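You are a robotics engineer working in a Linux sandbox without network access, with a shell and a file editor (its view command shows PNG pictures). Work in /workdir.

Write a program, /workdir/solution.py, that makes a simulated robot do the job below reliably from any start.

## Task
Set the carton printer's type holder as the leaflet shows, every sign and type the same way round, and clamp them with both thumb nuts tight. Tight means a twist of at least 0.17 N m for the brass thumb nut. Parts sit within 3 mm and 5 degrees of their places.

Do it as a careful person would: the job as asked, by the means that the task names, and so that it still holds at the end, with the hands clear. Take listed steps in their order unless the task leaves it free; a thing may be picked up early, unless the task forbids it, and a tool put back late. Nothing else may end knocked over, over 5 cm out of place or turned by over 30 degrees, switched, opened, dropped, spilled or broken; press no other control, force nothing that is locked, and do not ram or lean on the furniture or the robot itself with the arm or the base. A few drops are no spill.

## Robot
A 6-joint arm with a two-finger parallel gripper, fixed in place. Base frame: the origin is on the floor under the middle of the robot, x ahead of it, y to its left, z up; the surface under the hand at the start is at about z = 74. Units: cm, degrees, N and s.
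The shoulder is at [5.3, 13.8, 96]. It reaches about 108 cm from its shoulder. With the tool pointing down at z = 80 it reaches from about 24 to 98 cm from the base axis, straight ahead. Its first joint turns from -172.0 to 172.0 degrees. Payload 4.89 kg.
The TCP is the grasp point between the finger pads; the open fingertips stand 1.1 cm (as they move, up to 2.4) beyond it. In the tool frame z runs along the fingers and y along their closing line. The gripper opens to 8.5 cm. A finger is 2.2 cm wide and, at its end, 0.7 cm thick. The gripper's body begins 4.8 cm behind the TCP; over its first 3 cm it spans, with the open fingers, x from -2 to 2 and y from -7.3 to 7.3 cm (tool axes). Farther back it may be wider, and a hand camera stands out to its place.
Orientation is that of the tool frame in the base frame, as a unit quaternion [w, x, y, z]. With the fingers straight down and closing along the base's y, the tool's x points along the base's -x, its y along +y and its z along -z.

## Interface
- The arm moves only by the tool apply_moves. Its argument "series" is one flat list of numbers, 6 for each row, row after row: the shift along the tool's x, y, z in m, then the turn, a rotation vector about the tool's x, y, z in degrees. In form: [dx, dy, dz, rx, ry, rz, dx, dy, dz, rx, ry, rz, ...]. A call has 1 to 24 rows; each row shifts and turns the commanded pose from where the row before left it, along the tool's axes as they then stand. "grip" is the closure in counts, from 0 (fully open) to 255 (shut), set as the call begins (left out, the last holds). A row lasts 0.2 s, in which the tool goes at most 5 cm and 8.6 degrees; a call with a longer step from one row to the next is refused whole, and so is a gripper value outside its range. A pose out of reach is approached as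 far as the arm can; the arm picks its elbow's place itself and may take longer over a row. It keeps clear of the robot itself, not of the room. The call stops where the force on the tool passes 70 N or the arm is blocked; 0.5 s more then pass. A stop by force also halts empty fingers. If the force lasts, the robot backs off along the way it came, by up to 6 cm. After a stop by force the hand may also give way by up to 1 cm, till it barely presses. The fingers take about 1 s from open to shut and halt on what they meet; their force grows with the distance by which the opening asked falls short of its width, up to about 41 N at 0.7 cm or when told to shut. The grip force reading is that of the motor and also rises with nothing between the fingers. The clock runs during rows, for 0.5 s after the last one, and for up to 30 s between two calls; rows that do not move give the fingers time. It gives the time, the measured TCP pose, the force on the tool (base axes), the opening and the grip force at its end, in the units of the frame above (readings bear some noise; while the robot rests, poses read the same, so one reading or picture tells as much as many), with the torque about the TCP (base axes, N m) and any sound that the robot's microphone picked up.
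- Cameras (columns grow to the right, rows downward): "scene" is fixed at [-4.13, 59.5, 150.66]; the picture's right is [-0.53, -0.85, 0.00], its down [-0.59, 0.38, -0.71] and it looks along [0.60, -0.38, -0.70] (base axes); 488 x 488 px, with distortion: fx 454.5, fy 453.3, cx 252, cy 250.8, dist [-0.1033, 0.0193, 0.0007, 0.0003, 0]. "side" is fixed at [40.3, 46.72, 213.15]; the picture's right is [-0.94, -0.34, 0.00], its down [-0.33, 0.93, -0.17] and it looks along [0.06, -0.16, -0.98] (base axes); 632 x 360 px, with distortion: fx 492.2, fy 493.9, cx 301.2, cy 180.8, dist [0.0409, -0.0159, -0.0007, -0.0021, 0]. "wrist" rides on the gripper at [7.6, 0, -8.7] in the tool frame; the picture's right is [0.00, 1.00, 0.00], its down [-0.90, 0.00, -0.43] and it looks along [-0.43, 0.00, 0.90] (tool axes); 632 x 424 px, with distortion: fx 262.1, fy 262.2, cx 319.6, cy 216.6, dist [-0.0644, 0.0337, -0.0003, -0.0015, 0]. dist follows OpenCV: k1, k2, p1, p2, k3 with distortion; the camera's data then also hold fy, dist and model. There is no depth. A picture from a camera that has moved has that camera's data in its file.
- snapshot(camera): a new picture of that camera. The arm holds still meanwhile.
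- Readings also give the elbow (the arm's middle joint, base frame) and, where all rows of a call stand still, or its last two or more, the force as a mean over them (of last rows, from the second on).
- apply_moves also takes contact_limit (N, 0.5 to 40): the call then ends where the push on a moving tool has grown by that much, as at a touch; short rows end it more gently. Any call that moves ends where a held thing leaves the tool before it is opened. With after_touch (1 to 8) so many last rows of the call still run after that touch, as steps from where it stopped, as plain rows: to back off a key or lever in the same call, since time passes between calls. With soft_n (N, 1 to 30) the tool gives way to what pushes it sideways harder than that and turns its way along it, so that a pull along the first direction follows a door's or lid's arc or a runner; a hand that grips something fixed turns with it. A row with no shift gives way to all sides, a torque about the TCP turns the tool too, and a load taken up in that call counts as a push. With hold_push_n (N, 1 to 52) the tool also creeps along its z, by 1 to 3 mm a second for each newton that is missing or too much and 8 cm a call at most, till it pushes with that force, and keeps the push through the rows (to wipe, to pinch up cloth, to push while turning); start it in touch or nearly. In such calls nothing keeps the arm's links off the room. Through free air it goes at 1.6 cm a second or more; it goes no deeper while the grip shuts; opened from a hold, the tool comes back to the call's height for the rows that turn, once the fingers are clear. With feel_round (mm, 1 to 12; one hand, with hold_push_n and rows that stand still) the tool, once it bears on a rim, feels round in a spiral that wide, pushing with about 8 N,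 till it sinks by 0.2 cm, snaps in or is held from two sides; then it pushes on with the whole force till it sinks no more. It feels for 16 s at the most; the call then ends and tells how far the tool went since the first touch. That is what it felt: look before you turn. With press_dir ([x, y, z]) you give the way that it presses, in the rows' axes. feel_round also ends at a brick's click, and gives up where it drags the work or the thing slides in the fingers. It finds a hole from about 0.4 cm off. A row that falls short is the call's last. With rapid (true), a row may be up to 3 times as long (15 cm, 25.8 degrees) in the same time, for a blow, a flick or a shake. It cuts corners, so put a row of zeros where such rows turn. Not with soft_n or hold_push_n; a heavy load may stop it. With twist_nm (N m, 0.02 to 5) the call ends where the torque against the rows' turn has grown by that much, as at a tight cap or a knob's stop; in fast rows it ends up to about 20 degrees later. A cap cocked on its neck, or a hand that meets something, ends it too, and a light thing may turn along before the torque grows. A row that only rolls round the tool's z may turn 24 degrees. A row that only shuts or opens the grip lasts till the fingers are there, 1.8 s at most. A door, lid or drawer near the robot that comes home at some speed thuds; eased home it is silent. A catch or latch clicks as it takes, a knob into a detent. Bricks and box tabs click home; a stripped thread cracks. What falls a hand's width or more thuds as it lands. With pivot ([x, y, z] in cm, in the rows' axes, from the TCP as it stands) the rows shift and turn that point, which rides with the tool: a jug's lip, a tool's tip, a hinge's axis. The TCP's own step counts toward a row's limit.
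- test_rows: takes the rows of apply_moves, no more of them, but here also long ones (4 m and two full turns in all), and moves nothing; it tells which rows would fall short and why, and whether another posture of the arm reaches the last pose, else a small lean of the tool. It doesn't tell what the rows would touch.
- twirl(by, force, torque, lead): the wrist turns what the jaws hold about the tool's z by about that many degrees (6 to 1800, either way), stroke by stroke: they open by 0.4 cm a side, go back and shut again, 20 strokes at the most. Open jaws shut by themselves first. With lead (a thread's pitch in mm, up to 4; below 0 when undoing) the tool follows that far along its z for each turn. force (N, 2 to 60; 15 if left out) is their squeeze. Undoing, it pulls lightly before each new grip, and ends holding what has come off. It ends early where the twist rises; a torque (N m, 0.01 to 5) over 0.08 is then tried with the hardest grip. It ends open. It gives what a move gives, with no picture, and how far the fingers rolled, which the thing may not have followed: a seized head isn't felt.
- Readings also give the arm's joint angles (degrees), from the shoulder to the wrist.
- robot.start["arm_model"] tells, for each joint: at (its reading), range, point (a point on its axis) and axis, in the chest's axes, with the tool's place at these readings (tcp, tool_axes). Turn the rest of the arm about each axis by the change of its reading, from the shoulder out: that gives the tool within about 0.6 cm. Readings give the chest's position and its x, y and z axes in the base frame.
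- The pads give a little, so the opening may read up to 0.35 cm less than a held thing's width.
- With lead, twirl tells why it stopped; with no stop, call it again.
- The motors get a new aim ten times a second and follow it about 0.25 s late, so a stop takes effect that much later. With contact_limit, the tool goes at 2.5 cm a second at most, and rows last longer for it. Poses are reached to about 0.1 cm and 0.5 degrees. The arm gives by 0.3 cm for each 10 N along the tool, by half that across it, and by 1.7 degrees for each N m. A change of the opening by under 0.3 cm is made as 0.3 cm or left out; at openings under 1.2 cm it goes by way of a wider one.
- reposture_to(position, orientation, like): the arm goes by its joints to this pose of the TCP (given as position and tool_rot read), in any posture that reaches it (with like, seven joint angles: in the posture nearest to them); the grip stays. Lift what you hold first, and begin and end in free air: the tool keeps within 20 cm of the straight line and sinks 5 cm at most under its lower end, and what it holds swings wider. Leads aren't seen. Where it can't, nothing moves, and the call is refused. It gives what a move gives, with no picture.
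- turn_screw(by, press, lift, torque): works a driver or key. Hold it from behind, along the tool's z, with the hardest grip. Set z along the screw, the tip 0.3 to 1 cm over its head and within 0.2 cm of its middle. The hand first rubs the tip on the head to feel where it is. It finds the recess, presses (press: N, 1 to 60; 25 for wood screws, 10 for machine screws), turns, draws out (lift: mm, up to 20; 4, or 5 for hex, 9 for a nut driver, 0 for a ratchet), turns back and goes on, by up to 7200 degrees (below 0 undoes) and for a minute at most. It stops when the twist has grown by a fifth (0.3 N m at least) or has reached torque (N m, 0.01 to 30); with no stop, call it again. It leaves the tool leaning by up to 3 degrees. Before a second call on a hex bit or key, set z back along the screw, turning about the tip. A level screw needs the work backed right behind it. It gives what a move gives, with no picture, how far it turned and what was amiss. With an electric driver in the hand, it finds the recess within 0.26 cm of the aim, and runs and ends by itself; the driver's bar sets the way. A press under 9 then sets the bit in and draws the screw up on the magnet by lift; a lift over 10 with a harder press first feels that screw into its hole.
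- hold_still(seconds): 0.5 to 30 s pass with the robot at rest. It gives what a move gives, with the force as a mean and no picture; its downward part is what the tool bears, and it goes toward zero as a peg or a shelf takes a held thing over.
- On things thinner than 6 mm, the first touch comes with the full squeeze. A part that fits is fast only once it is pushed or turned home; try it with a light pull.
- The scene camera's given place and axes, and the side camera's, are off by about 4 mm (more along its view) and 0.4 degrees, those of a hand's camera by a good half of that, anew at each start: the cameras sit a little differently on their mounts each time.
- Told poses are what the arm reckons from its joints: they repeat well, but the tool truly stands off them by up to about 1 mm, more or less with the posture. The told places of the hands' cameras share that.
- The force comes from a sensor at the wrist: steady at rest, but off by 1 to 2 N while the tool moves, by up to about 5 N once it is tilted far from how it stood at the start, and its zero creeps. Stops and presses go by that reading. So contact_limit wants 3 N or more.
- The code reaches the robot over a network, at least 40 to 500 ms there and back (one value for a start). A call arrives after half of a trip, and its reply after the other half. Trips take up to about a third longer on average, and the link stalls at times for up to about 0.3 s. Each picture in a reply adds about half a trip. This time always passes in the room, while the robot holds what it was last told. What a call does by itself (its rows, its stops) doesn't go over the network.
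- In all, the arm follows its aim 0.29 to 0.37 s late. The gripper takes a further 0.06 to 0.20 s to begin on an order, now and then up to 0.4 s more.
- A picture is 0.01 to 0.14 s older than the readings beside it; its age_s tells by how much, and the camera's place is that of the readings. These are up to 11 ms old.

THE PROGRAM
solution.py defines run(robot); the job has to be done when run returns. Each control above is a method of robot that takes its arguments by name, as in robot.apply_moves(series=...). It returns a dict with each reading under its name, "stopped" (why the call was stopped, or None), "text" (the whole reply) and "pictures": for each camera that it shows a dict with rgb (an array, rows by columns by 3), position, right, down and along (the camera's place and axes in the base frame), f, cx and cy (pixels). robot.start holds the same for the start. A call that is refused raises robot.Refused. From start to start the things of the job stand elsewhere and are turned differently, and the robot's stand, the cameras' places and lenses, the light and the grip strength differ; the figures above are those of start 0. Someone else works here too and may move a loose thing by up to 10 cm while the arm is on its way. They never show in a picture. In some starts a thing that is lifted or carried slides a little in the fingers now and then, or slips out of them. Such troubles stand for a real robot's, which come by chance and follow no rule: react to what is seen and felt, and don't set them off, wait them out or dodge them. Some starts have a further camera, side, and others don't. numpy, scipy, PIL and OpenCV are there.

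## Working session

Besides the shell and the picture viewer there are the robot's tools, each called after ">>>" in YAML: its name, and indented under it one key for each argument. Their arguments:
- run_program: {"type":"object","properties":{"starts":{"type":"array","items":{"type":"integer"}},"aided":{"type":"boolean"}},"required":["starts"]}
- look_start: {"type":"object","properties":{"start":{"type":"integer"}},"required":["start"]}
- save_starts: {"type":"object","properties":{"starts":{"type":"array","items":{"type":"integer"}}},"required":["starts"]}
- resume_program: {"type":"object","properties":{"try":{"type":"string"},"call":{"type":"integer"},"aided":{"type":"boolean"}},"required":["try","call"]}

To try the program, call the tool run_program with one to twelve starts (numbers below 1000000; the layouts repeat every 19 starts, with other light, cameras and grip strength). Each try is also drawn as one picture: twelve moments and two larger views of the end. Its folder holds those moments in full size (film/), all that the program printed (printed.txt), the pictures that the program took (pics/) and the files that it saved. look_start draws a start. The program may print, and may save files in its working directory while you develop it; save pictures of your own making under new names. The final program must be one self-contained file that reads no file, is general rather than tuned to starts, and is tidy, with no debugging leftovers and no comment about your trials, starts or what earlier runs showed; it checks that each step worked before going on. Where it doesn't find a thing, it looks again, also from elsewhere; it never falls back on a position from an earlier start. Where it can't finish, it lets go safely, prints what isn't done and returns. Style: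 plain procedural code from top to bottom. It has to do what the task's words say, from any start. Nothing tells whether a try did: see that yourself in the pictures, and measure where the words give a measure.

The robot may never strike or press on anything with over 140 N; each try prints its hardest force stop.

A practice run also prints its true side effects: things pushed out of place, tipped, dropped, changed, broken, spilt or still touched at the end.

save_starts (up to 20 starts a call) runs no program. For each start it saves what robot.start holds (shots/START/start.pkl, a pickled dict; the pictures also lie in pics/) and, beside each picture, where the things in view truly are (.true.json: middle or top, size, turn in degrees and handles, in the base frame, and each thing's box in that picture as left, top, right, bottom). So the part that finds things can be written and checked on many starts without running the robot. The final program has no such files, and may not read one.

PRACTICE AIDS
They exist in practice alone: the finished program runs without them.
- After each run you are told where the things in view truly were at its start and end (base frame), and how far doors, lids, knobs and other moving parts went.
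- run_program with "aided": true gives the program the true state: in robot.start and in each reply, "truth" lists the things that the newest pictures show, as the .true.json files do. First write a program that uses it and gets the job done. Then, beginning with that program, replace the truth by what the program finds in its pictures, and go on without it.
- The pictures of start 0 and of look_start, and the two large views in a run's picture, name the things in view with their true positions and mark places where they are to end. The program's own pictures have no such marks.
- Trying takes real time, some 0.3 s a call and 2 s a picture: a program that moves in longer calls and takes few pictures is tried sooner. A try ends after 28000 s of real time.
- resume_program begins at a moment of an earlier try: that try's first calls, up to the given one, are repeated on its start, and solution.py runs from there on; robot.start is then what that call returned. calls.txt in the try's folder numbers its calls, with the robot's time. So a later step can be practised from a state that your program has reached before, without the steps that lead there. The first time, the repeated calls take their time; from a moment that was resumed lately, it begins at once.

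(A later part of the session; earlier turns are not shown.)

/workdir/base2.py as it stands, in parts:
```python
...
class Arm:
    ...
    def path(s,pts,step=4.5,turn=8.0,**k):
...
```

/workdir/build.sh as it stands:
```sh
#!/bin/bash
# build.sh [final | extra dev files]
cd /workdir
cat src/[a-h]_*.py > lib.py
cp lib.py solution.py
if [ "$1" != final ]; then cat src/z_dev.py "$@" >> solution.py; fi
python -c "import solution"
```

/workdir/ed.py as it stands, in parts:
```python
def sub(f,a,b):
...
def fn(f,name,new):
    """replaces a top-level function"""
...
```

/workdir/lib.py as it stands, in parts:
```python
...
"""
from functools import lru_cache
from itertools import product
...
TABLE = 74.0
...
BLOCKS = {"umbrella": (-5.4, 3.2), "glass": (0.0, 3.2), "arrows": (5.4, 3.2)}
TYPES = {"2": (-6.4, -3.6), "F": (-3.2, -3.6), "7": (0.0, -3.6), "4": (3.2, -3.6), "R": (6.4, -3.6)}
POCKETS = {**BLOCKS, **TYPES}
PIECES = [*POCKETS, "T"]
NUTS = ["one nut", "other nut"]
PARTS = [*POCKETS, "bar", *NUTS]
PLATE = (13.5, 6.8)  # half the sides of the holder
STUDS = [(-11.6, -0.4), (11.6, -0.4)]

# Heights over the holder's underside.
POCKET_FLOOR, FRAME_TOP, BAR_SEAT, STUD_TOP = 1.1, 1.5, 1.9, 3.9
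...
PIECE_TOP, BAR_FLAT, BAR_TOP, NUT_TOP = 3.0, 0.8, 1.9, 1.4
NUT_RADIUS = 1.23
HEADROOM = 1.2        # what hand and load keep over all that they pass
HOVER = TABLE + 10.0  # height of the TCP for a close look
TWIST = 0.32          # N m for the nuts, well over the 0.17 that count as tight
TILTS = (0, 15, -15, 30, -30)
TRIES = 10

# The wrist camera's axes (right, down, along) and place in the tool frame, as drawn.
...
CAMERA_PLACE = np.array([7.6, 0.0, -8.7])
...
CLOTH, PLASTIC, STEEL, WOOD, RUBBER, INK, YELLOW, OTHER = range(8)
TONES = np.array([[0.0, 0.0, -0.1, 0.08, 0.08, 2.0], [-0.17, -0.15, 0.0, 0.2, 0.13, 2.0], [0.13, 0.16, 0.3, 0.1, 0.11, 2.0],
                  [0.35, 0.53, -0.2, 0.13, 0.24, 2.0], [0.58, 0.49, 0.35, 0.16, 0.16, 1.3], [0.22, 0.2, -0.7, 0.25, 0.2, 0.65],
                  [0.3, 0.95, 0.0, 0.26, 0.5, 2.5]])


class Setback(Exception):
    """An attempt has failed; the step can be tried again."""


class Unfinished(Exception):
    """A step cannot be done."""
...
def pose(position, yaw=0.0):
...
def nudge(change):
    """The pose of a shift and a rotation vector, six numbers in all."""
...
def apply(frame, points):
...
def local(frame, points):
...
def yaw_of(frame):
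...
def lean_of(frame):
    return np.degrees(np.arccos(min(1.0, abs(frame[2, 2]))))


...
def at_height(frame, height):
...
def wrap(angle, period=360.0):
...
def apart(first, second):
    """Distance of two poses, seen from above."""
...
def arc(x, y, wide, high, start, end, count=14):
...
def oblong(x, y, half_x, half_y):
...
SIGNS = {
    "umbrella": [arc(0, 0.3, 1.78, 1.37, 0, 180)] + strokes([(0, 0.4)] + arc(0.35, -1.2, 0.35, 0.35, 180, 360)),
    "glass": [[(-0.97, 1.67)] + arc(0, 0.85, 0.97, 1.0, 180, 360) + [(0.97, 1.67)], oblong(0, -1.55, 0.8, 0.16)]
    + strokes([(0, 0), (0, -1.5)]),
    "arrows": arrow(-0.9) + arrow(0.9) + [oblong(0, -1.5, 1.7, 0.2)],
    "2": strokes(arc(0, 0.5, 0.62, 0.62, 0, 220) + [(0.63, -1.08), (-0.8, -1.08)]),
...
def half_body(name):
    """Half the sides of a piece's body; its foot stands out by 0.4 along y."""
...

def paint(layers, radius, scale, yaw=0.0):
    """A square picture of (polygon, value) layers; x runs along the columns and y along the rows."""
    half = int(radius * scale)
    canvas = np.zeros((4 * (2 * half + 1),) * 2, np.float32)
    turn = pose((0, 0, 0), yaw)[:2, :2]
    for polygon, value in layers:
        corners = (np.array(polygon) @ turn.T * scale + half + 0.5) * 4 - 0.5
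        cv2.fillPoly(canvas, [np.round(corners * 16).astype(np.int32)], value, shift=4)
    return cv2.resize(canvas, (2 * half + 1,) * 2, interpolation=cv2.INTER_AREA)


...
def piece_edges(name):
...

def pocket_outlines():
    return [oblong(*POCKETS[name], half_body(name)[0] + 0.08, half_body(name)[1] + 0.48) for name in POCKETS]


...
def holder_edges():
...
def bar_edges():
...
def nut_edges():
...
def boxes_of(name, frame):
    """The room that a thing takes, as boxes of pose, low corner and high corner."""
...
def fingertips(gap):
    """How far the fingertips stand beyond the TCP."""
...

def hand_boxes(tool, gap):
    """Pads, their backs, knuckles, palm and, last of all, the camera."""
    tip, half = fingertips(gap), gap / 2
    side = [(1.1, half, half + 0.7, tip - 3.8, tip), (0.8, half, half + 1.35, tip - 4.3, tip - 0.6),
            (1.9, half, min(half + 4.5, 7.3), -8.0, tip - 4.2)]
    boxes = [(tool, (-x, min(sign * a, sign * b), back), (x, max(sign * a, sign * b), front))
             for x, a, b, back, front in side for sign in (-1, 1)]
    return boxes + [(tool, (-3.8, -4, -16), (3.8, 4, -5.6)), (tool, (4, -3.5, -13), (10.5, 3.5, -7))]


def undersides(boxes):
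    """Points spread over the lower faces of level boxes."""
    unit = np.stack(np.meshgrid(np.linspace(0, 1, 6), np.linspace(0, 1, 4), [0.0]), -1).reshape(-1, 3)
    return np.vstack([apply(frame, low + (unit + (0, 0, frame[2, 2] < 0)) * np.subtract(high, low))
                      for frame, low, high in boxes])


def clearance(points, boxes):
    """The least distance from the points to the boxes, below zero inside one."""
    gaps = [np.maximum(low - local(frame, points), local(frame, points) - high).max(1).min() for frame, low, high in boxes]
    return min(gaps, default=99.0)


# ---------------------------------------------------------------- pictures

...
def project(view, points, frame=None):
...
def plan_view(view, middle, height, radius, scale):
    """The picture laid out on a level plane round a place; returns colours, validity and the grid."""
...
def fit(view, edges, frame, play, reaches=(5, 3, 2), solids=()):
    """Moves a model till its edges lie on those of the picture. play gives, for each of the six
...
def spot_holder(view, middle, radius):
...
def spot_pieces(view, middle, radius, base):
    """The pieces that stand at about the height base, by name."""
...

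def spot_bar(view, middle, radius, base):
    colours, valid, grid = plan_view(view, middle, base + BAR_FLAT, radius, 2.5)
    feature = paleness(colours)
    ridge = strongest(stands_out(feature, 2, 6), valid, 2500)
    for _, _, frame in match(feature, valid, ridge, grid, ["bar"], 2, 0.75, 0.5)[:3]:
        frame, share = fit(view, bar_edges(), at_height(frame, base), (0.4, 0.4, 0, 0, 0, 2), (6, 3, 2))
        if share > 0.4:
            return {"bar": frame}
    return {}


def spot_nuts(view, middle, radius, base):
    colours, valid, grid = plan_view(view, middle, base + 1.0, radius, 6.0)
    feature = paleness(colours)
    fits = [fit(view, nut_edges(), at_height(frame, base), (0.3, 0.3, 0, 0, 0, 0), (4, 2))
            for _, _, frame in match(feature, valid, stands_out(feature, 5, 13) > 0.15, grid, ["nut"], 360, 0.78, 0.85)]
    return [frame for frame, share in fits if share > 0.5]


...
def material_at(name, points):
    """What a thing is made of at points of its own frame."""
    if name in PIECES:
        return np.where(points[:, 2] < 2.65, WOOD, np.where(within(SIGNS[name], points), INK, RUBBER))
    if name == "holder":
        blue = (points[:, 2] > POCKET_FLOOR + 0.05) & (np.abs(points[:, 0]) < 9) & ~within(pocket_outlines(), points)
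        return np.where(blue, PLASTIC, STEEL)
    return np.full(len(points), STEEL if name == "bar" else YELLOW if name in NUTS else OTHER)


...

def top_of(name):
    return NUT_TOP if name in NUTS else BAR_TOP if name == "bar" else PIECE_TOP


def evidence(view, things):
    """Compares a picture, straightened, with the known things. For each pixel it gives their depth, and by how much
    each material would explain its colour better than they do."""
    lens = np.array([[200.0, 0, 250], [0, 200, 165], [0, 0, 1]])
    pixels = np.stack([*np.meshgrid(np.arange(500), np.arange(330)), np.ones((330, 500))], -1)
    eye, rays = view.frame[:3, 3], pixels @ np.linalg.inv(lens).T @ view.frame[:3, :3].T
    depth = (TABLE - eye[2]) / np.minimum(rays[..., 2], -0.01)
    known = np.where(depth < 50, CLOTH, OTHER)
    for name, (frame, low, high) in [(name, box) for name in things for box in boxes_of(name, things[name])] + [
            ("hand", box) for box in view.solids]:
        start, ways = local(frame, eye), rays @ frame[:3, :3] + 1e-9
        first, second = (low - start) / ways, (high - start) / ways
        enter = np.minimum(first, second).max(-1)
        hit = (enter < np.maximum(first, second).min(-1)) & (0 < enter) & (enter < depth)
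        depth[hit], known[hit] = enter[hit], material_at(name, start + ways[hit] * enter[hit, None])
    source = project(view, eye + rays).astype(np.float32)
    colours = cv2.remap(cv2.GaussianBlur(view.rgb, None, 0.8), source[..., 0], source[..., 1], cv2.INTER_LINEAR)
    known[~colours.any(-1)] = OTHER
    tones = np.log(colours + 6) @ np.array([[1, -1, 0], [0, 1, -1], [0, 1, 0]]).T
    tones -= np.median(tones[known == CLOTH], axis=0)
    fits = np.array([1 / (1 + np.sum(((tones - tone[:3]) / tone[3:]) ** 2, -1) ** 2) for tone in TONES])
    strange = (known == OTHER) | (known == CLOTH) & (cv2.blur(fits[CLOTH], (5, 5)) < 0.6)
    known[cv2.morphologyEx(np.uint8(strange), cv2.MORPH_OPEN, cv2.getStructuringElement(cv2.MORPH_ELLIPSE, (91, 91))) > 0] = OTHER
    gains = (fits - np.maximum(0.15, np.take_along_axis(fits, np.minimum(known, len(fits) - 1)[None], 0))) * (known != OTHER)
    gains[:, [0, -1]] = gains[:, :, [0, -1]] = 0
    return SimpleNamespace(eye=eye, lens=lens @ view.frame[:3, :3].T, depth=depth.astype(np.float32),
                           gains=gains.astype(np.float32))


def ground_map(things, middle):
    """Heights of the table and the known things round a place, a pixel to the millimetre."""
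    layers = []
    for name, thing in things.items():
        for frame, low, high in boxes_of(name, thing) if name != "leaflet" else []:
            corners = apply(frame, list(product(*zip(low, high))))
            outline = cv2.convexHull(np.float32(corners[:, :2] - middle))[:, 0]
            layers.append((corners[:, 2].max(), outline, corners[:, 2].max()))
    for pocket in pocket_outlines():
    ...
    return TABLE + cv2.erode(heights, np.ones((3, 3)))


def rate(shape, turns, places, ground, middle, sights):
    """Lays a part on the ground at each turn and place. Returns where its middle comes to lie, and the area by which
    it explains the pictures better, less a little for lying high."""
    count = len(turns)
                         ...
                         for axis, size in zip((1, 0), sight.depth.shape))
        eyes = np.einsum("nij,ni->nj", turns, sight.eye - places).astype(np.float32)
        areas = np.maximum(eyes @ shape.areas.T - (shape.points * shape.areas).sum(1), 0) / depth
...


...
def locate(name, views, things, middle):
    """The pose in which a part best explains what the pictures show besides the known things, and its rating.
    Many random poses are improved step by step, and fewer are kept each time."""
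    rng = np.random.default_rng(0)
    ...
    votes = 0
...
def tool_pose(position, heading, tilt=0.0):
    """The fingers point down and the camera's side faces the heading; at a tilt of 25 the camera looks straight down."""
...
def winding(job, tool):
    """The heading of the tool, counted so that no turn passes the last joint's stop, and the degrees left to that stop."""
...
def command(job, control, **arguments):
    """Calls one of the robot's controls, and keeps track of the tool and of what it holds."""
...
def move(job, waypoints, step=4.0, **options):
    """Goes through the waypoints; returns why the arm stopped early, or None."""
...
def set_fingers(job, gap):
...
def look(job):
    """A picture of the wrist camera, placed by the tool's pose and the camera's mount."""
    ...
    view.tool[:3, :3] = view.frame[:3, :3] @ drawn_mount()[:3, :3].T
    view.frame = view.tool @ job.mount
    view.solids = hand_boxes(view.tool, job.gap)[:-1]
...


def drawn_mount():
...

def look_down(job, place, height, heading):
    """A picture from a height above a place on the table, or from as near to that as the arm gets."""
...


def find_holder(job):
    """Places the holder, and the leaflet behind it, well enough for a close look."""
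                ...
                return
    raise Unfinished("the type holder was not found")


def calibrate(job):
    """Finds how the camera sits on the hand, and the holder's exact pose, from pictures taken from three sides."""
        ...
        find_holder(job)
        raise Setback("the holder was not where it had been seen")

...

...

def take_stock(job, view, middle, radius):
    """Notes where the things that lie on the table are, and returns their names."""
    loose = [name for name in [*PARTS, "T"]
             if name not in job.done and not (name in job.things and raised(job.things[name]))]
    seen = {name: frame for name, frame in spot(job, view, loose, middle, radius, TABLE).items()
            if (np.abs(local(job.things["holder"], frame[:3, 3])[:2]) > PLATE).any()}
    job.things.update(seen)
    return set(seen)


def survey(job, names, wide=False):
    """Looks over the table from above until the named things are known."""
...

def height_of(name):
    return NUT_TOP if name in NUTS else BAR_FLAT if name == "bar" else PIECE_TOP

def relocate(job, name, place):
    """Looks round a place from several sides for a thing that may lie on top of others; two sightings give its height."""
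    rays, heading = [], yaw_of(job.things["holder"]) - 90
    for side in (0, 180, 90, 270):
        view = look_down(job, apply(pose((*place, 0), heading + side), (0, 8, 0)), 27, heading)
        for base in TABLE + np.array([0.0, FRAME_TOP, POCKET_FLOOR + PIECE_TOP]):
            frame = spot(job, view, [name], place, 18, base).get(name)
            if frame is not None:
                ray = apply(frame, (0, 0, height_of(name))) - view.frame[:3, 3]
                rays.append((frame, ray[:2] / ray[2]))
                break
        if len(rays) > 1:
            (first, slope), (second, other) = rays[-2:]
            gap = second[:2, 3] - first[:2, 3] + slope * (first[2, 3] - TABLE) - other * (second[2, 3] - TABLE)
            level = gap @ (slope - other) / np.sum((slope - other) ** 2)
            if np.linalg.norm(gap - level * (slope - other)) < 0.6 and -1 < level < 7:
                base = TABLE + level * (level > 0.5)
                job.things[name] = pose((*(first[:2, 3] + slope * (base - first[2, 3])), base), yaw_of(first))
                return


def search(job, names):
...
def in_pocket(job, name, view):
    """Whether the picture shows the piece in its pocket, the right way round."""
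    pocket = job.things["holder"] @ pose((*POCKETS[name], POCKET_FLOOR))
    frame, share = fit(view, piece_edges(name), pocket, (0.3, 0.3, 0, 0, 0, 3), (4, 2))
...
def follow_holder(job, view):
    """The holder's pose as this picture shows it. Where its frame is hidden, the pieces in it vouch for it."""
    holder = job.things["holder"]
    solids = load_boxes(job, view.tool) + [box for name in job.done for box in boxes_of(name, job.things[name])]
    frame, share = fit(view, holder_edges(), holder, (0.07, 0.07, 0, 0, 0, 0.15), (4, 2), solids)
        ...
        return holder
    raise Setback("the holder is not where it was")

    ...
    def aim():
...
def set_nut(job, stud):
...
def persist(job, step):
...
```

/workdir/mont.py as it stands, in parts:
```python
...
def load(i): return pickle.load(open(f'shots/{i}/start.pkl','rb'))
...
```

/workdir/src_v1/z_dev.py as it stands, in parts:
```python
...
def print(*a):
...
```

```bash
cd /workdir && cat > src/x_nut.py <<'E'

def _tz(job, n=3):
    return np.mean([command(job, "apply_moves", series=[0.0] * 6)["ft_torque"][2] for _ in range(n)])
def _nutyaw(job):
    job.robot.snapshot(camera="wrist")
    return [(t['centre'][2], t['yaw']) for t in _state.truth if t['name'] == 'brass thumb nut' and t['centre'][2] > 76]
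def screw_down(job):
    first = not job.done.intersection(NUTS)
    for k in range(3):
        r = command(job, "twirl", by=1800, lead=1.0, torque=TWIST, **({} if first or k == 0 else {'force': 41}))
        print('twirl', r['fingers rolled'], r['strokes'], r['stopped'], _nutyaw(job))
        if r['stopped']: break
    job.aim = job.tool
    heading, left = winding(job, job.aim)
    stop = heading - (left + 5) if (heading - winding(job, pose(job.aim[:3, 3], heading + 1))[0]) and winding(job, pose(job.aim[:3, 3], heading + 1))[1] > left else heading + left + 5 - 360
    home = tool_pose(job.aim[:3, 3], stop + 250)
    for rep in range(2):
        move(job, [home]); zero = _tz(job)
        set_fingers(job, 0.0); out = []
        for i in range(10):
            out.append(round(command(job, "apply_moves", series=[0, 0, 0, 0, 0, 1.5])["ft_torque"][2] - zero, 2))
        print('zero %.2f gap %.2f' % (zero, job.gap), out, _nutyaw(job))
        out = []
        for i in range(3):
            r = command(job, "apply_moves", series=[0, 0, 0, 0, 0, 2.0] * 12)
            out.append((round(r["ft_torque"][2] - zero, 2), round(_tz(job, 2) - zero, 2), r['finger_gap']))
        print('  long', out, _nutyaw(job), r['finger_force'])
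        set_fingers(job, 3.5); job.aim = job.tool
def do_job(job):
    find_holder(job); persist(job, calibrate); survey(job, ["bar", *NUTS])
    persist(job, set_bar)
    for stud in STUDS: persist(job, lambda job: set_nut(job, stud))
E
./build.sh src/x_nut.py
```

```text
(no output)
```

>>> run_program:
  starts: [21,33]
  aided: true

```text
start 21: the program ran to its end; ended at 633 s after 183 calls; force stops 0; side effects: none; picture: runs/020_start21/film.png
truly, at the start (base frame, cm): type holder middle [70.0, 34.3, 76.0], turned -46.0 degrees; arrows block middle [37.0, 41.0, 75.5], turned -84.0 degrees; glass block middle [50.3, 47.3, 75.5], turned -175.0 degrees; umbrella block middle [44.5, 62.6, 75.5], turned 54.0 degrees; letter ar type middle [96.7, 16.4, 75.5], turned 150.0 degrees; figure four type middle [94.9, 8.7, 75.5], turned 3.0 degrees; figure seven type middle [73.8, 3.6, 75.5], turned 132.0 degrees; letter ef type middle [45.2, 52.8, 75.5], turned 117.0 degrees; figure two type middle [52.9, 17.1, 75.5], turned -62.0 degrees; clamp bar middle [60.5, 26.7, 74.9], turned 126.0 degrees; brass thumb nut middle [89.5, 25.1, 74.7], turned 36.0 degrees; brass thumb nut middle [79.0, 14.5, 74.7], turned -67.0 degrees
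truly, at the end (base frame, cm): type holder middle [70.0, 34.3, 76.0], turned -46.0 degrees; arrows block middle [37.0, 41.0, 75.5], turned -84.0 degrees; glass block middle [50.3, 47.3, 75.5], turned -175.0 degrees; umbrella block middle [44.5, 62.6, 75.5], turned 54.0 degrees; letter ar type middle [96.7, 16.4, 75.5], turned 150.0 degrees; figure four type middle [94.9, 8.7, 75.5], turned 3.0 degrees; figure seven type middle [73.8, 3.6, 75.5], turned 132.0 degrees; letter ef type middle [45.2, 52.8, 75.5], turned 117.0 degrees; figure two type middle [52.9, 17.1, 75.5], turned -62.0 degrees; clamp bar middle [69.8, 34.0, 76.9], turned 134.0 degrees; brass thumb nut middle [77.7, 25.6, 77.4], turned -65.0 degrees; brass thumb nut middle [61.7, 42.4, 77.4], turned -109.0 degrees; letter tee type middle [70.0, 6.4, 75.5], turned -45.0 degrees; leaflet middle [91.0, 43.9, 87.3], turned -46.0 degrees
#48 twirl 1160.0 7 None [(77.7, -148.0)]
#50 twirl 900.0 6 None [(77.4, 37.0)]
#52 twirl 198.0 4 the twist at the wrist rose to the torque asked for [(77.4, -103.0)]
#68 zero -0.01 gap 2.48 [np.float64(0.06), np.float64(0.11), np.float64(0.16), np.float64(0.17), np.float64(0.21), np.float64(0.3), np.float64(0.27), np.float64(0.27), np.float64(0.24), np.float64(0.28)] [(77.4, -105.0)]
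#78   long [(np.float64(0.23), np.float64(0.13), 2.44), (np.float64(0.02), np.float64(-0.03), 2.44), (np.float64(0.15), np.float64(0.02), 2.48)] [(77.4, -107.0)] 29.4
#95 zero 0.01 gap 2.44 [np.float64(0.06), np.float64(-0.02), np.float64(0.02), np.float64(0.1), np.float64(0.12), np.float64(0.15), np.float64(0.21), np.float64(0.25), np.float64(0.25), np.float64(0.23)] [(77.4, -108.0)]
#105   long [(np.float64(0.13), np.float64(0.06), 2.41), (np.float64(0.06), np.float64(-0.03), 2.48), (np.float64(0.13), np.float64(0.02), 2.48)] [(77.4, -109.0)] 29.6
#124 twirl 990.0 7 None [(77.7, 58.0), (77.4, -109.0)]
#126 twirl 900.0 6 None [(77.5, -122.0), (77.4, -109.0)]
#128 twirl 325.0 4 the twist at the wrist rose to the torque asked for [(77.4, -58.0), (77.4, -109.0)]
#144 zero 0.03 gap 2.48 [np.float64(0.09), np.float64(0.13), np.float64(0.19), np.float64(0.22), np.float64(0.28), np.float64(0.33), np.float64(0.29), np.float64(0.21), np.float64(0.23), np.float64(0.17)] [(77.4, -61.0), (77.4, -109.0)]
#154   long [(np.float64(0.23), np.float64(0.11), 2.44), (np.float64(0.04), np.float64(-0.05), 2.44), (np.float64(0.12), np.float64(-0.01), 2.48)] [(77.4, -62.0), (77.4, -109.0)] 29.5
#171 zero 0.04 gap 2.48 [np.float64(0.03), np.float64(-0.0), np.float64(0.07), np.float64(0.1), np.float64(0.15), np.float64(0.21), np.float64(0.25), np.float64(0.28), np.float64(0.28), np.float64(0.24)] [(77.4, -64.0), (77.4, -109.0)]
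#181   long [(np.float64(0.13), np.float64(0.03), 2.41), (np.float64(0.05), np.float64(-0.08), 2.48), (np.float64(0.12), np.float64(-0.01), 2.48)] [(77.4, -65.0), (77.4, -109.0)] 29.8
#183 Not done: umbrella, glass, arrows, 2, F, 7, 4, R
#183 real time 913

start 33: the program ran to its end; ended at 657 s after 190 calls; force stops 0; side effects: none; picture: runs/020_start33/film.png
truly, at the start (base frame, cm): type holder middle [63.5, 31.7, 76.0], turned -51.0 degrees; arrows block middle [28.8, 34.9, 75.5], turned 26.0 degrees; glass block middle [39.7, 48.4, 75.5], turned -4.0 degrees; umbrella block middle [44.6, 60.3, 75.5], turned 132.0 degrees; letter ar type middle [92.4, 17.6, 75.5], turned -99.0 degrees; figure four type middle [82.6, 22.4, 75.5], turned -59.0 degrees; figure seven type middle [43.3, 19.9, 75.5], turned 165.0 degrees; letter ef type middle [34.6, 28.9, 75.5], turned -42.0 degrees; figure two type middle [55.2, 6.4, 75.5], turned -36.0 degrees; clamp bar middle [52.6, 24.2, 74.9], turned -37.0 degrees; brass thumb nut middle [53.6, 49.7, 74.7], turned 131.0 degrees; brass thumb nut middle [41.3, 39.6, 74.7], turned 105.0 degrees; letter tee type middle [62.9, 6.4, 75.5], turned -45.0 degrees
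truly, at the end (base frame, cm): type holder middle [63.5, 31.7, 76.0], turned -51.0 degrees; arrows block middle [28.8, 34.9, 75.5], turned 26.0 degrees; glass block middle [39.7, 48.4, 75.5], turned -4.0 degrees; umbrella block middle [44.6, 60.3, 75.5], turned 132.0 degrees; letter ar type middle [92.4, 17.6, 75.5], turned -99.0 degrees; figure four type middle [82.6, 22.4, 75.5], turned -59.0 degrees; figure seven type middle [43.3, 19.9, 75.5], turned 165.0 degrees; letter ef type middle [34.6, 28.9, 75.5], turned -42.0 degrees; figure two type middle [55.2, 6.4, 75.5], turned -36.0 degrees; clamp bar middle [63.1, 31.5, 76.9], turned -51.0 degrees; brass thumb nut middle [55.9, 40.5, 77.4], turned -65.0 degrees; brass thumb nut middle [70.5, 22.5, 77.4], turned 25.0 degrees; letter tee type middle [62.9, 6.4, 75.5], turned -45.0 degrees; leaflet middle [77.2, 54.5, 87.3], turned -34.0 degrees
#53 twirl 1150.0 7 None [(77.7, -105.0)]
#55 twirl 900.0 6 None [(77.4, 76.0)]
#57 twirl 140.0 3 it turns too hard, or the strokes slip, at about 0.27 N m [(77.4, -61.0)]
#74 zero 0.03 gap 2.48 [np.float64(0.16), np.float64(0.14), np.float64(0.12), np.float64(0.1), np.float64(0.12), np.float64(0.1), np.float64(0.08), np.float64(0.07), np.float64(0.07), np.float64(0.04)] [(77.4, -61.0)]
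#84   long [(np.float64(0.11), np.float64(0.06), 2.48), (np.float64(0.15), np.float64(0.05), 2.48), (np.float64(0.15), np.float64(0.09), 2.45)] [(77.4, -63.0)] 19.8
#101 zero 0.02 gap 2.48 [np.float64(0.19), np.float64(0.16), np.float64(0.15), np.float64(0.15), np.float64(0.13), np.float64(0.14), np.float64(0.12), np.float64(0.12), np.float64(0.1), np.float64(0.08)] [(77.4, -65.0)]
#111   long [(np.float64(0.12), np.float64(0.08), 2.48), (np.float64(0.17), np.float64(0.07), 2.48), (np.float64(0.09), np.float64(0.08), 2.41)] [(77.4, -65.0)] 19.6
#130 twirl 990.0 7 None [(77.4, -65.0), (77.7, 145.0)]
#132 twirl 900.0 6 None [(77.4, -65.0), (77.5, -34.0)]
#134 twirl 900.0 6 None [(77.4, -65.0), (77.4, 30.0)]
#151 zero 0.02 gap 2.48 [np.float64(0.1), np.float64(0.15), np.float64(0.18), np.float64(0.2), np.float64(0.22), np.float64(0.2), np.float64(0.18), np.float64(0.18), np.float64(0.15), np.float64(0.18)] [(77.4, -65.0), (77.4, 28.0)]
#161   long [(np.float64(0.22), np.float64(0.13), 2.45), (np.float64(0.06), np.float64(-0.03), 2.45), (np.float64(0.08), np.float64(0.02), 2.48)] [(77.4, -65.0), (77.4, 27.0)] 19.8
#178 zero 0.01 gap 2.48 [np.float64(-0.01), np.float64(0.05), np.float64(0.1), np.float64(0.15), np.float64(0.16), np.float64(0.23), np.float64(0.24), np.float64(0.25), np.float64(0.19), np.float64(0.19)] [(77.4, -65.0), (77.4, 26.0)]
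#188   long [(np.float64(0.18), np.float64(0.08), 2.45), (np.float64(0.02), np.float64(-0.04), 2.45), (np.float64(0.01), np.float64(0.01), 2.48)] [(77.4, -65.0), (77.4, 25.0)] 19.9
#190 Not done: umbrella, glass, arrows, 2, F, 7, 4, R
#190 real time 966
```

```bash
cd /workdir && python - <<'E'
import rp,numpy as np,glob,os,pickle
seen={}
for run in sorted(os.listdir('runs')):
    st=int(run.split('start')[1])
    if st in seen or not os.path.exists(f'runs/{run}/log.pkl'): continue
    with open(f'runs/{run}/log.pkl','rb') as f:
        try:
            for i in range(200):
                k,a,r=pickle.load(f)
                if k=='apply_moves' and a.get('grip')==255 and 4<r['finger_gap']<5: seen[st]=r['finger_force']; break
        except Exception as e: pass
print(sorted(seen.items(),key=lambda x:x[1]))
E
du -sh runs; df -h . | tail -1
```

```text
[(33, 19.6), (17, 20.0), (2, 21.0), (16, 22.5), (24, 26.8), (4, 28.4), (13, 29.3), (21, 29.3), (14, 29.7), (10, 29.9), (8, 30.0), (15, 31.2), (6, 32.4), (12, 33.7), (18, 33.7), (5, 33.9), (29, 34.2), (27, 34.4), (1, 38.8), (0, 40.1), (9, 40.8), (11, 41.9), (3, 42.7), (7, 42.8), (25, 44.2)]
3.6G	runs
/dev/vda        252G  5.1G   77G   7% /
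```

```bash
cd /workdir && python - <<'E'
import json,glob,numpy as np
for s in range(19):
    T={}
    for f in glob.glob(f'shots/{s}/**/*.true.json',recursive=True):
        d=json.load(open(f)); d=d if isinstance(d,list) else d.get('things',d)
        for t in d: T[(t['name'],round(t['centre'][0]))]=t
    h=[t for t in T.values() if t['name']=='type holder'][0]
    R=lambda a:np.array([[np.cos(a),np.sin(a)],[-np.sin(a),np.cos(a)]])
    P=np.array([t['centre'][:2] for t in T.values() if t['name'] not in('leaflet','type holder')])-h['centre'][:2]
    Q=P@R(np.radians(-45)).T; H=P@R(np.radians(h['yaw'])).T
    print(s,h['yaw'],'table frame x %.0f..%.0f y %.0f..%.0f'%(Q[:,0].min(),Q[:,0].max(),Q[:,1].min(),Q[:,1].max()),' holder abs y %.1f'%(R(np.radians(-45))@h['centre'][:2])[1],' min abs y %.1f'%((R(np.radians(-45))@h['centre'][:2])[1]+Q[:,1].min()))
E
```

```text
0 -57.0 table frame x -32..33 y -23..8  holder abs y 61.9  min abs y 38.7
1 -47.0 table frame x -39..35 y -16..11  holder abs y 60.8  min abs y 44.4
2 -46.0 table frame x -38..36 y -24..7  holder abs y 73.8  min abs y 49.5
3 -55.0 table frame x -32..42 y -26..13  holder abs y 63.6  min abs y 37.3
4 -42.0 table frame x -29..33 y -19..12  holder abs y 60.0  min abs y 40.7
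5 -53.0 table frame x -28..35 y -25..6  holder abs y 62.9  min abs y 37.8
6 -45.0 table frame x -39..37 y -18..5  holder abs y 66.5  min abs y 48.8
7 -46.0 table frame x -33..40 y -20..13  holder abs y 73.6  min abs y 53.7
8 -44.0 table frame x -28..22 y -24..15  holder abs y 72.3  min abs y 48.4
9 -47.0 table frame x -37..35 y -25..8  holder abs y 70.1  min abs y 44.8
10 -42.0 table frame x -29..45 y -28..14  holder abs y 59.5  min abs y 31.9
11 -42.0 table frame x -38..34 y -21..8  holder abs y 73.2  min abs y 52.2
12 -48.0 table frame x -28..41 y -26..16  holder abs y 69.4  min abs y 43.8
13 -42.0 table frame x -29..38 y -25..4  holder abs y 80.0  min abs y 55.1
14 -51.0 table frame x -34..30 y -24..11  holder abs y 67.3  min abs y 43.6
15 -43.0 table frame x -39..37 y -25..16  holder abs y 73.7  min abs y 48.5
16 -49.0 table frame x -32..34 y -21..14  holder abs y 54.5  min abs y 33.4
17 -55.0 table frame x -42..36 y -26..10  holder abs y 63.7  min abs y 37.8
18 -50.0 table frame x -31..33 y -26..20  holder abs y 73.3  min abs y 46.8
```

```bash
cd /workdir && python - <<'E'
from ed import *
# ---- head
sub('a_head.py','''TWIST = 0.32          # N m for the nuts, well over the 0.17 that count as tight
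TILTS = (0, 15, -15, 30, -30)
TRIES = 10
''','''TIGHT = 0.2           # N m that a nut has to withstand: the 0.17 asked for and the noise of the reading
TWIST = 0.32          # N m up to which the nuts are turned, if the grip allows
TILT_RANGE, ROLL_RANGE = (-30, 45), (-45, 45)  # how far the hand can lean close to the table
TRIES = 16            # attempts in a row that may get no further part done
''')
sub('a_head.py','''TONES = np.array([[0.0, 0.0, -0.1, 0.08, 0.08, 2.0], [-0.17, -0.15, 0.0, 0.2, 0.13, 2.0], [0.13, 0.16, 0.3, 0.1, 0.11, 2.0],
                  [0.35, 0.53, -0.2, 0.13, 0.24, 2.0], [0.58, 0.49, 0.35, 0.16, 0.16, 1.3], [0.22, 0.2, -0.7, 0.25, 0.2, 0.65],
                  [0.3, 0.95, 0.0, 0.26, 0.5, 2.5]])
''','''TONES = np.array([
    [0.00, 0.00, -0.10, 0.08, 0.08, 2.00],
    [-0.17, -0.15, 0.00, 0.20, 0.13, 2.00],
    [0.13, 0.16, 0.30, 0.10, 0.11, 2.00],
    [0.35, 0.53, -0.20, 0.13, 0.24, 2.00],
    [0.58, 0.49, 0.35, 0.16, 0.16, 1.30],
    [0.22, 0.20, -0.70, 0.25, 0.20, 0.65],
    [0.30, 0.95, 0.00, 0.26, 0.50, 2.50],
])
''')
fn('a_head.py','raised','')
sub('a_head.py','np.degrees(np.arccos(min(1.0, abs(frame[2, 2]))))','np.degrees(np.arccos(np.clip(abs(frame[2, 2]), 0, 1)))')
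# ---- shapes
sub('b_shapes.py','''def paint(''','''def top_of(name):
    return NUT_TOP if name in NUTS else BAR_TOP if name == "bar" else PIECE_TOP


def middle_of(name, frame):
    return apply(frame, (0, 0, top_of(name) / 2))


def paint(''')
fn('b_shapes.py','hand_boxes','''
def hand_boxes(tool, gap):
    """Pads, their backs, knuckles, palm, wrist and, last of all, the camera."""
    tip, half = fingertips(gap), gap / 2
    side = [(1.1, half, half + 0.7, tip - 3.8, tip), (0.8, half, half + 1.35, tip - 4.3, tip - 0.6),
            (1.9, half, min(half + 4.5, 7.3), -8.0, tip - 4.2)]
    boxes = [(tool, (-x, min(sign * a, sign * b), back), (x, max(sign * a, sign * b), front))
             for x, a, b, back, front in side for sign in (-1, 1)]
    body = [((-3.8, -4, -16), (3.8, 4, -5.6)), ((-8, -8, -31), (8, 8, -17)), ((4, -3.5, -13), (10.5, 3.5, -7))]
    return boxes + [(tool, low, high) for low, high in body]
''')
fn('b_shapes.py','undersides','''
def filling(boxes):
    """Points spread through the boxes."""
    unit = np.mgrid[0:1:6j, 0:1:4j, 0:1:3j].reshape(3, -1).T
    return np.vstack([apply(frame, low + unit * np.subtract(high, low)) for frame, low, high in boxes])
''')
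fn('b_shapes.py','clearance','''
def clearance(points, boxes):
    """The least distance from the points to the boxes, below zero inside one."""
    gaps = [(np.abs(local(frame, points) - np.add(low, high) / 2) - np.subtract(high, low) / 2).max(1).min()
            for frame, low, high in boxes]
    return min(gaps, default=99.0)
''')
E
cat > src/d_tumble.py <<'E'
# ---------------------------------------------------------------- things that lie any way round

def within(polygons, points):
    mask = paint([(polygon, 1.0) for polygon in polygons], 14, 12)
    index = np.clip(np.round(points[..., :2] * 12).astype(int) + len(mask) // 2, 0, len(mask) - 1)
    return mask[index[..., 1], index[..., 0]] > 0.5


def material_at(name, points):
    """What a thing is made of at points of its own frame."""
    if name in PIECES:
        return np.where(points[:, 2] < 2.65, WOOD, np.where(within(SIGNS[name], points), INK, RUBBER))
    if name == "holder":
        blue = (points[:, 2] > POCKET_FLOOR + 0.05) & (np.abs(points[:, 0]) < 9) & ~within(pocket_outlines(), points)
        return np.where(blue, PLASTIC, STEEL)
    return np.full(len(points), STEEL if name == "bar" else YELLOW if name in NUTS else OTHER)


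def prisms_of(name):
    """A part's shape as a stack of (polygon, lower height, upper height)."""
    if name in NUTS:
        return [(arc(0, 0, radius, radius, 0, 360, 13)[1:], low, high)
                for radius, low, high in ((0.7, 0.0, 0.2), (NUT_RADIUS, 0.2, NUT_TOP))]
    if name == "bar":
        return [(oblong(0, 0, 12.8, 1.3), 0.0, BAR_FLAT), (oblong(0, 0, 7.0, 0.3), BAR_FLAT, BAR_TOP)]
    x, y = half_body(name)
    return [(oblong(0, 0, x, y + 0.4), 0.0, 0.8), (oblong(0, 0, x, y), 0.8, 2.85)]


def patches(prisms, spacing):
    """Cuts the faces of prisms into patches; returns their middles and their outward areas."""
    def spread(low, high):
        count = max(1, round((high - low) / spacing))
        return low + (np.arange(count) + 0.5) / count * (high - low), (high - low) / count

    rows = []
    for polygon, low, high in prisms:
        corners = np.array(polygon)
        (xs, wide), (ys, long), (zs, tall) = map(spread, (*corners.min(0), low), (*corners.max(0), high))
        cap = np.array(list(product(xs, ys)))
        rows += [(x, y, z, 0, 0, way * wide * long)
                 for x, y in cap[within([polygon], cap)] for z, way in ((low, -1), (high, 1))]
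        for a, b in zip(corners, np.roll(corners, -1, axis=0)):
            steps, step = spread(0, np.linalg.norm(b - a))
            x, y = (b - a) / np.linalg.norm(b - a)
            rows += [(a[0] + x * along, a[1] + y * along, z, y * step * tall, -x * step * tall, 0)
                     for along in steps for z in zs]
    return np.hsplit(np.array(rows, np.float32), 2)


@lru_cache(None)
def skin(name, spacing):
    """A part's surface patches, measured from its middle, with their materials and the ways from which each shows."""
    prisms = prisms_of(name)
    points, areas = patches(prisms, spacing)
    ways = Rotation.random(600, 0).apply((0, 0, 1))
    shown = ways @ areas.T > 0
    for reach, (polygon, low, high) in product((0.0, 0.15, 0.3, 0.5, 0.8, 1.2), prisms):
        probes = points + 0.05 * np.sign(areas) + reach * ways[:, None]
        own_side = (low < points[:, 2]) & (points[:, 2] < high) & (areas[:, 2] == 0)
        shown &= own_side | ~(within([polygon], probes) & (low < probes[..., 2]) & (probes[..., 2] < high))
    bare = shown.any(0)
    middle = np.float32((0, 0, top_of(name) / 2))
    corners = np.float32([(*corner, z) for polygon, low, high in prisms for corner in polygon for z in (low, high)])
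    return SimpleNamespace(points=points[bare] - middle, areas=areas[bare], materials=material_at(name, points[bare]),
                           hull=np.vstack([points[bare], corners]) - middle, ways=ways, shown=shown[:, bare])


def evidence(view, things):
    """Compares a picture, straightened, with the known things. For each pixel it gives their depth, and by how much
    each material would explain its colour better than they do."""
    lens = np.array([[200.0, 0, 250], [0, 200, 165], [0, 0, 1]])
    pixels = np.stack([*np.meshgrid(np.arange(500), np.arange(330)), np.ones((330, 500))], -1)
    eye, rays = view.frame[:3, 3], pixels @ np.linalg.inv(lens).T @ view.frame[:3, :3].T
    depth = (TABLE - eye[2]) / np.minimum(rays[..., 2], -0.01)
    known = np.where(depth < 50, CLOTH, OTHER)
    boxes = [(name, box) for name in things for box in boxes_of(name, things[name])]
    for name, (frame, low, high) in boxes + [("hand", box) for box in view.solids]:
        start, ways = local(frame, eye), rays @ frame[:3, :3] + 1e-9
        first, second = (low - start) / ways, (high - start) / ways
        enter = np.minimum(first, second).max(-1)
        hit = (enter < np.maximum(first, second).min(-1)) & (0 < enter) & (enter < depth)
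        depth[hit], known[hit] = enter[hit], material_at(name, start + ways[hit] * enter[hit, None])
    source = project(view, eye + rays).astype(np.float32)
    colours = cv2.remap(cv2.GaussianBlur(view.rgb, None, 0.8), source[..., 0], source[..., 1], cv2.INTER_LINEAR)
    known[~colours.any(-1)] = OTHER
    tones = np.log(colours + 6) @ np.array([[1, -1, 0], [0, 1, -1], [0, 1, 0]]).T
    if (known == CLOTH).any():
        tones -= np.median(tones[known == CLOTH], axis=0)
    fits = np.array([1 / (1 + np.sum(((tones - tone[:3]) / tone[3:]) ** 2, -1) ** 2) for tone in TONES])
    strange = (known == OTHER) | (known == CLOTH) & (cv2.blur(fits[CLOTH], (5, 5)) < 0.6)
    too_large = cv2.getStructuringElement(cv2.MORPH_ELLIPSE, (91, 91))
    known[cv2.morphologyEx(np.uint8(strange), cv2.MORPH_OPEN, too_large) > 0] = OTHER
    present = np.take_along_axis(fits, np.minimum(known, len(fits) - 1)[None], 0)
    gains = (fits - np.maximum(0.15, present)) * (known != OTHER)
    gains[:, [0, -1]] = gains[:, :, [0, -1]] = 0
    return SimpleNamespace(eye=eye, lens=lens @ view.frame[:3, :3].T, depth=depth.astype(np.float32),
                           gains=gains.astype(np.float32))


def likely_places(name, sights, middle):
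    """Places round a middle with their votes, those first where the pictures show most of a part's materials."""
    cells = np.mgrid[-20:20.1:0.5, -20:20.1:0.5, 0.7:6.5].reshape(3, -1).T + (*middle, TABLE)
    votes = 0
    for sight in sights:
        seen = (cells - sight.eye) @ sight.lens.T
        gains = cv2.blur(sight.gains[np.unique(skin(name, 0.4).materials)].max(0), (11, 11))
        votes += map_coordinates(gains, (seen[:, 1::-1] / seen[:, 2:]).T, order=0)
    order = np.argsort(-votes)
    return cells[order], votes[order]


def ground_map(things, middle):
    """Heights of the table and the known things round a place, a pixel to the millimetre."""
    layers = []
    for name, thing in things.items():
        for box in boxes_of(name, thing) if name != "leaflet" else []:
            points = filling([box])
            outline = cv2.convexHull(np.float32(points[:, :2] - middle))[:, 0]
            layers.append((points[:, 2].max(), outline, points[:, 2].max()))
    for pocket in pocket_outlines():
        outline = apply(things["holder"], [(*corner, 0) for corner in pocket])[:, :2] - middle
        layers.append((TABLE + FRAME_TOP + 0.01, outline, TABLE + POCKET_FLOOR))
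    layers.sort(key=lambda layer: layer[0])
    heights = paint([(outline, height - TABLE) for _, outline, height in layers], 40, 10)
    return TABLE + cv2.erode(heights, np.ones((3, 3)))


def rate(shape, turns, places, ground, middle, sights):
    """Lays a part on the ground at each turn and place. Returns where its middle comes to lie, and the area by which
    it explains the pictures better, less a little for lying high."""
    count = len(turns)
    hull = (turns.reshape(-1, 3) @ shape.hull.T).reshape(count, 3, -1)
    cells = (hull[:, :2] + (places[:, :2, None] - middle[:, None])) * 10 + len(ground) / 2
    cells = np.clip(cells, 0, len(ground) - 1).astype(int)
    rests = (ground[cells[:, 1], cells[:, 0]] - hull[:, 2]).max(1)
    places = np.column_stack([places[:, :2], np.maximum(places[:, 2], rests)])
    total = np.zeros(count)
    for sight in sights:
        seen = ((sight.lens @ turns).astype(np.float32).reshape(-1, 3) @ shape.points.T).reshape(count, 3, -1)
        seen += ((places - sight.eye) @ sight.lens.T)[..., None]
        depth = np.maximum(seen[:, 2], 1)
        rows, columns = (np.clip(seen[:, axis] / depth + 0.5, 0, size - 1).astype(int)
                         for axis, size in zip((1, 0), sight.depth.shape))
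        eyes = np.einsum("nij,ni->nj", turns, sight.eye - places).astype(np.float32)
        areas = np.maximum(eyes @ shape.areas.T - (shape.points * shape.areas).sum(1), 0) / depth
        areas *= shape.shown[(eyes @ shape.ways.T).argmax(1)] & (depth < sight.depth[rows, columns] + 0.3)
        total += (areas * sight.gains[shape.materials, rows, columns]).sum(1)
    size = np.linalg.norm(shape.areas, axis=1).sum() / 4
    return places, total / len(sights) / size - 0.1 * np.minimum(places[:, 2] - rests, 0.5)


def upside_down(views, middle):
    """Whether the pictures show the dark ring of a level nut's collar, which belongs underneath."""
    top, depths = middle + (0, 0, NUT_TOP / 2), []
    for view in views:
        colours, valid, grid = plan_view(view, top, top[2], 1.4, 25)
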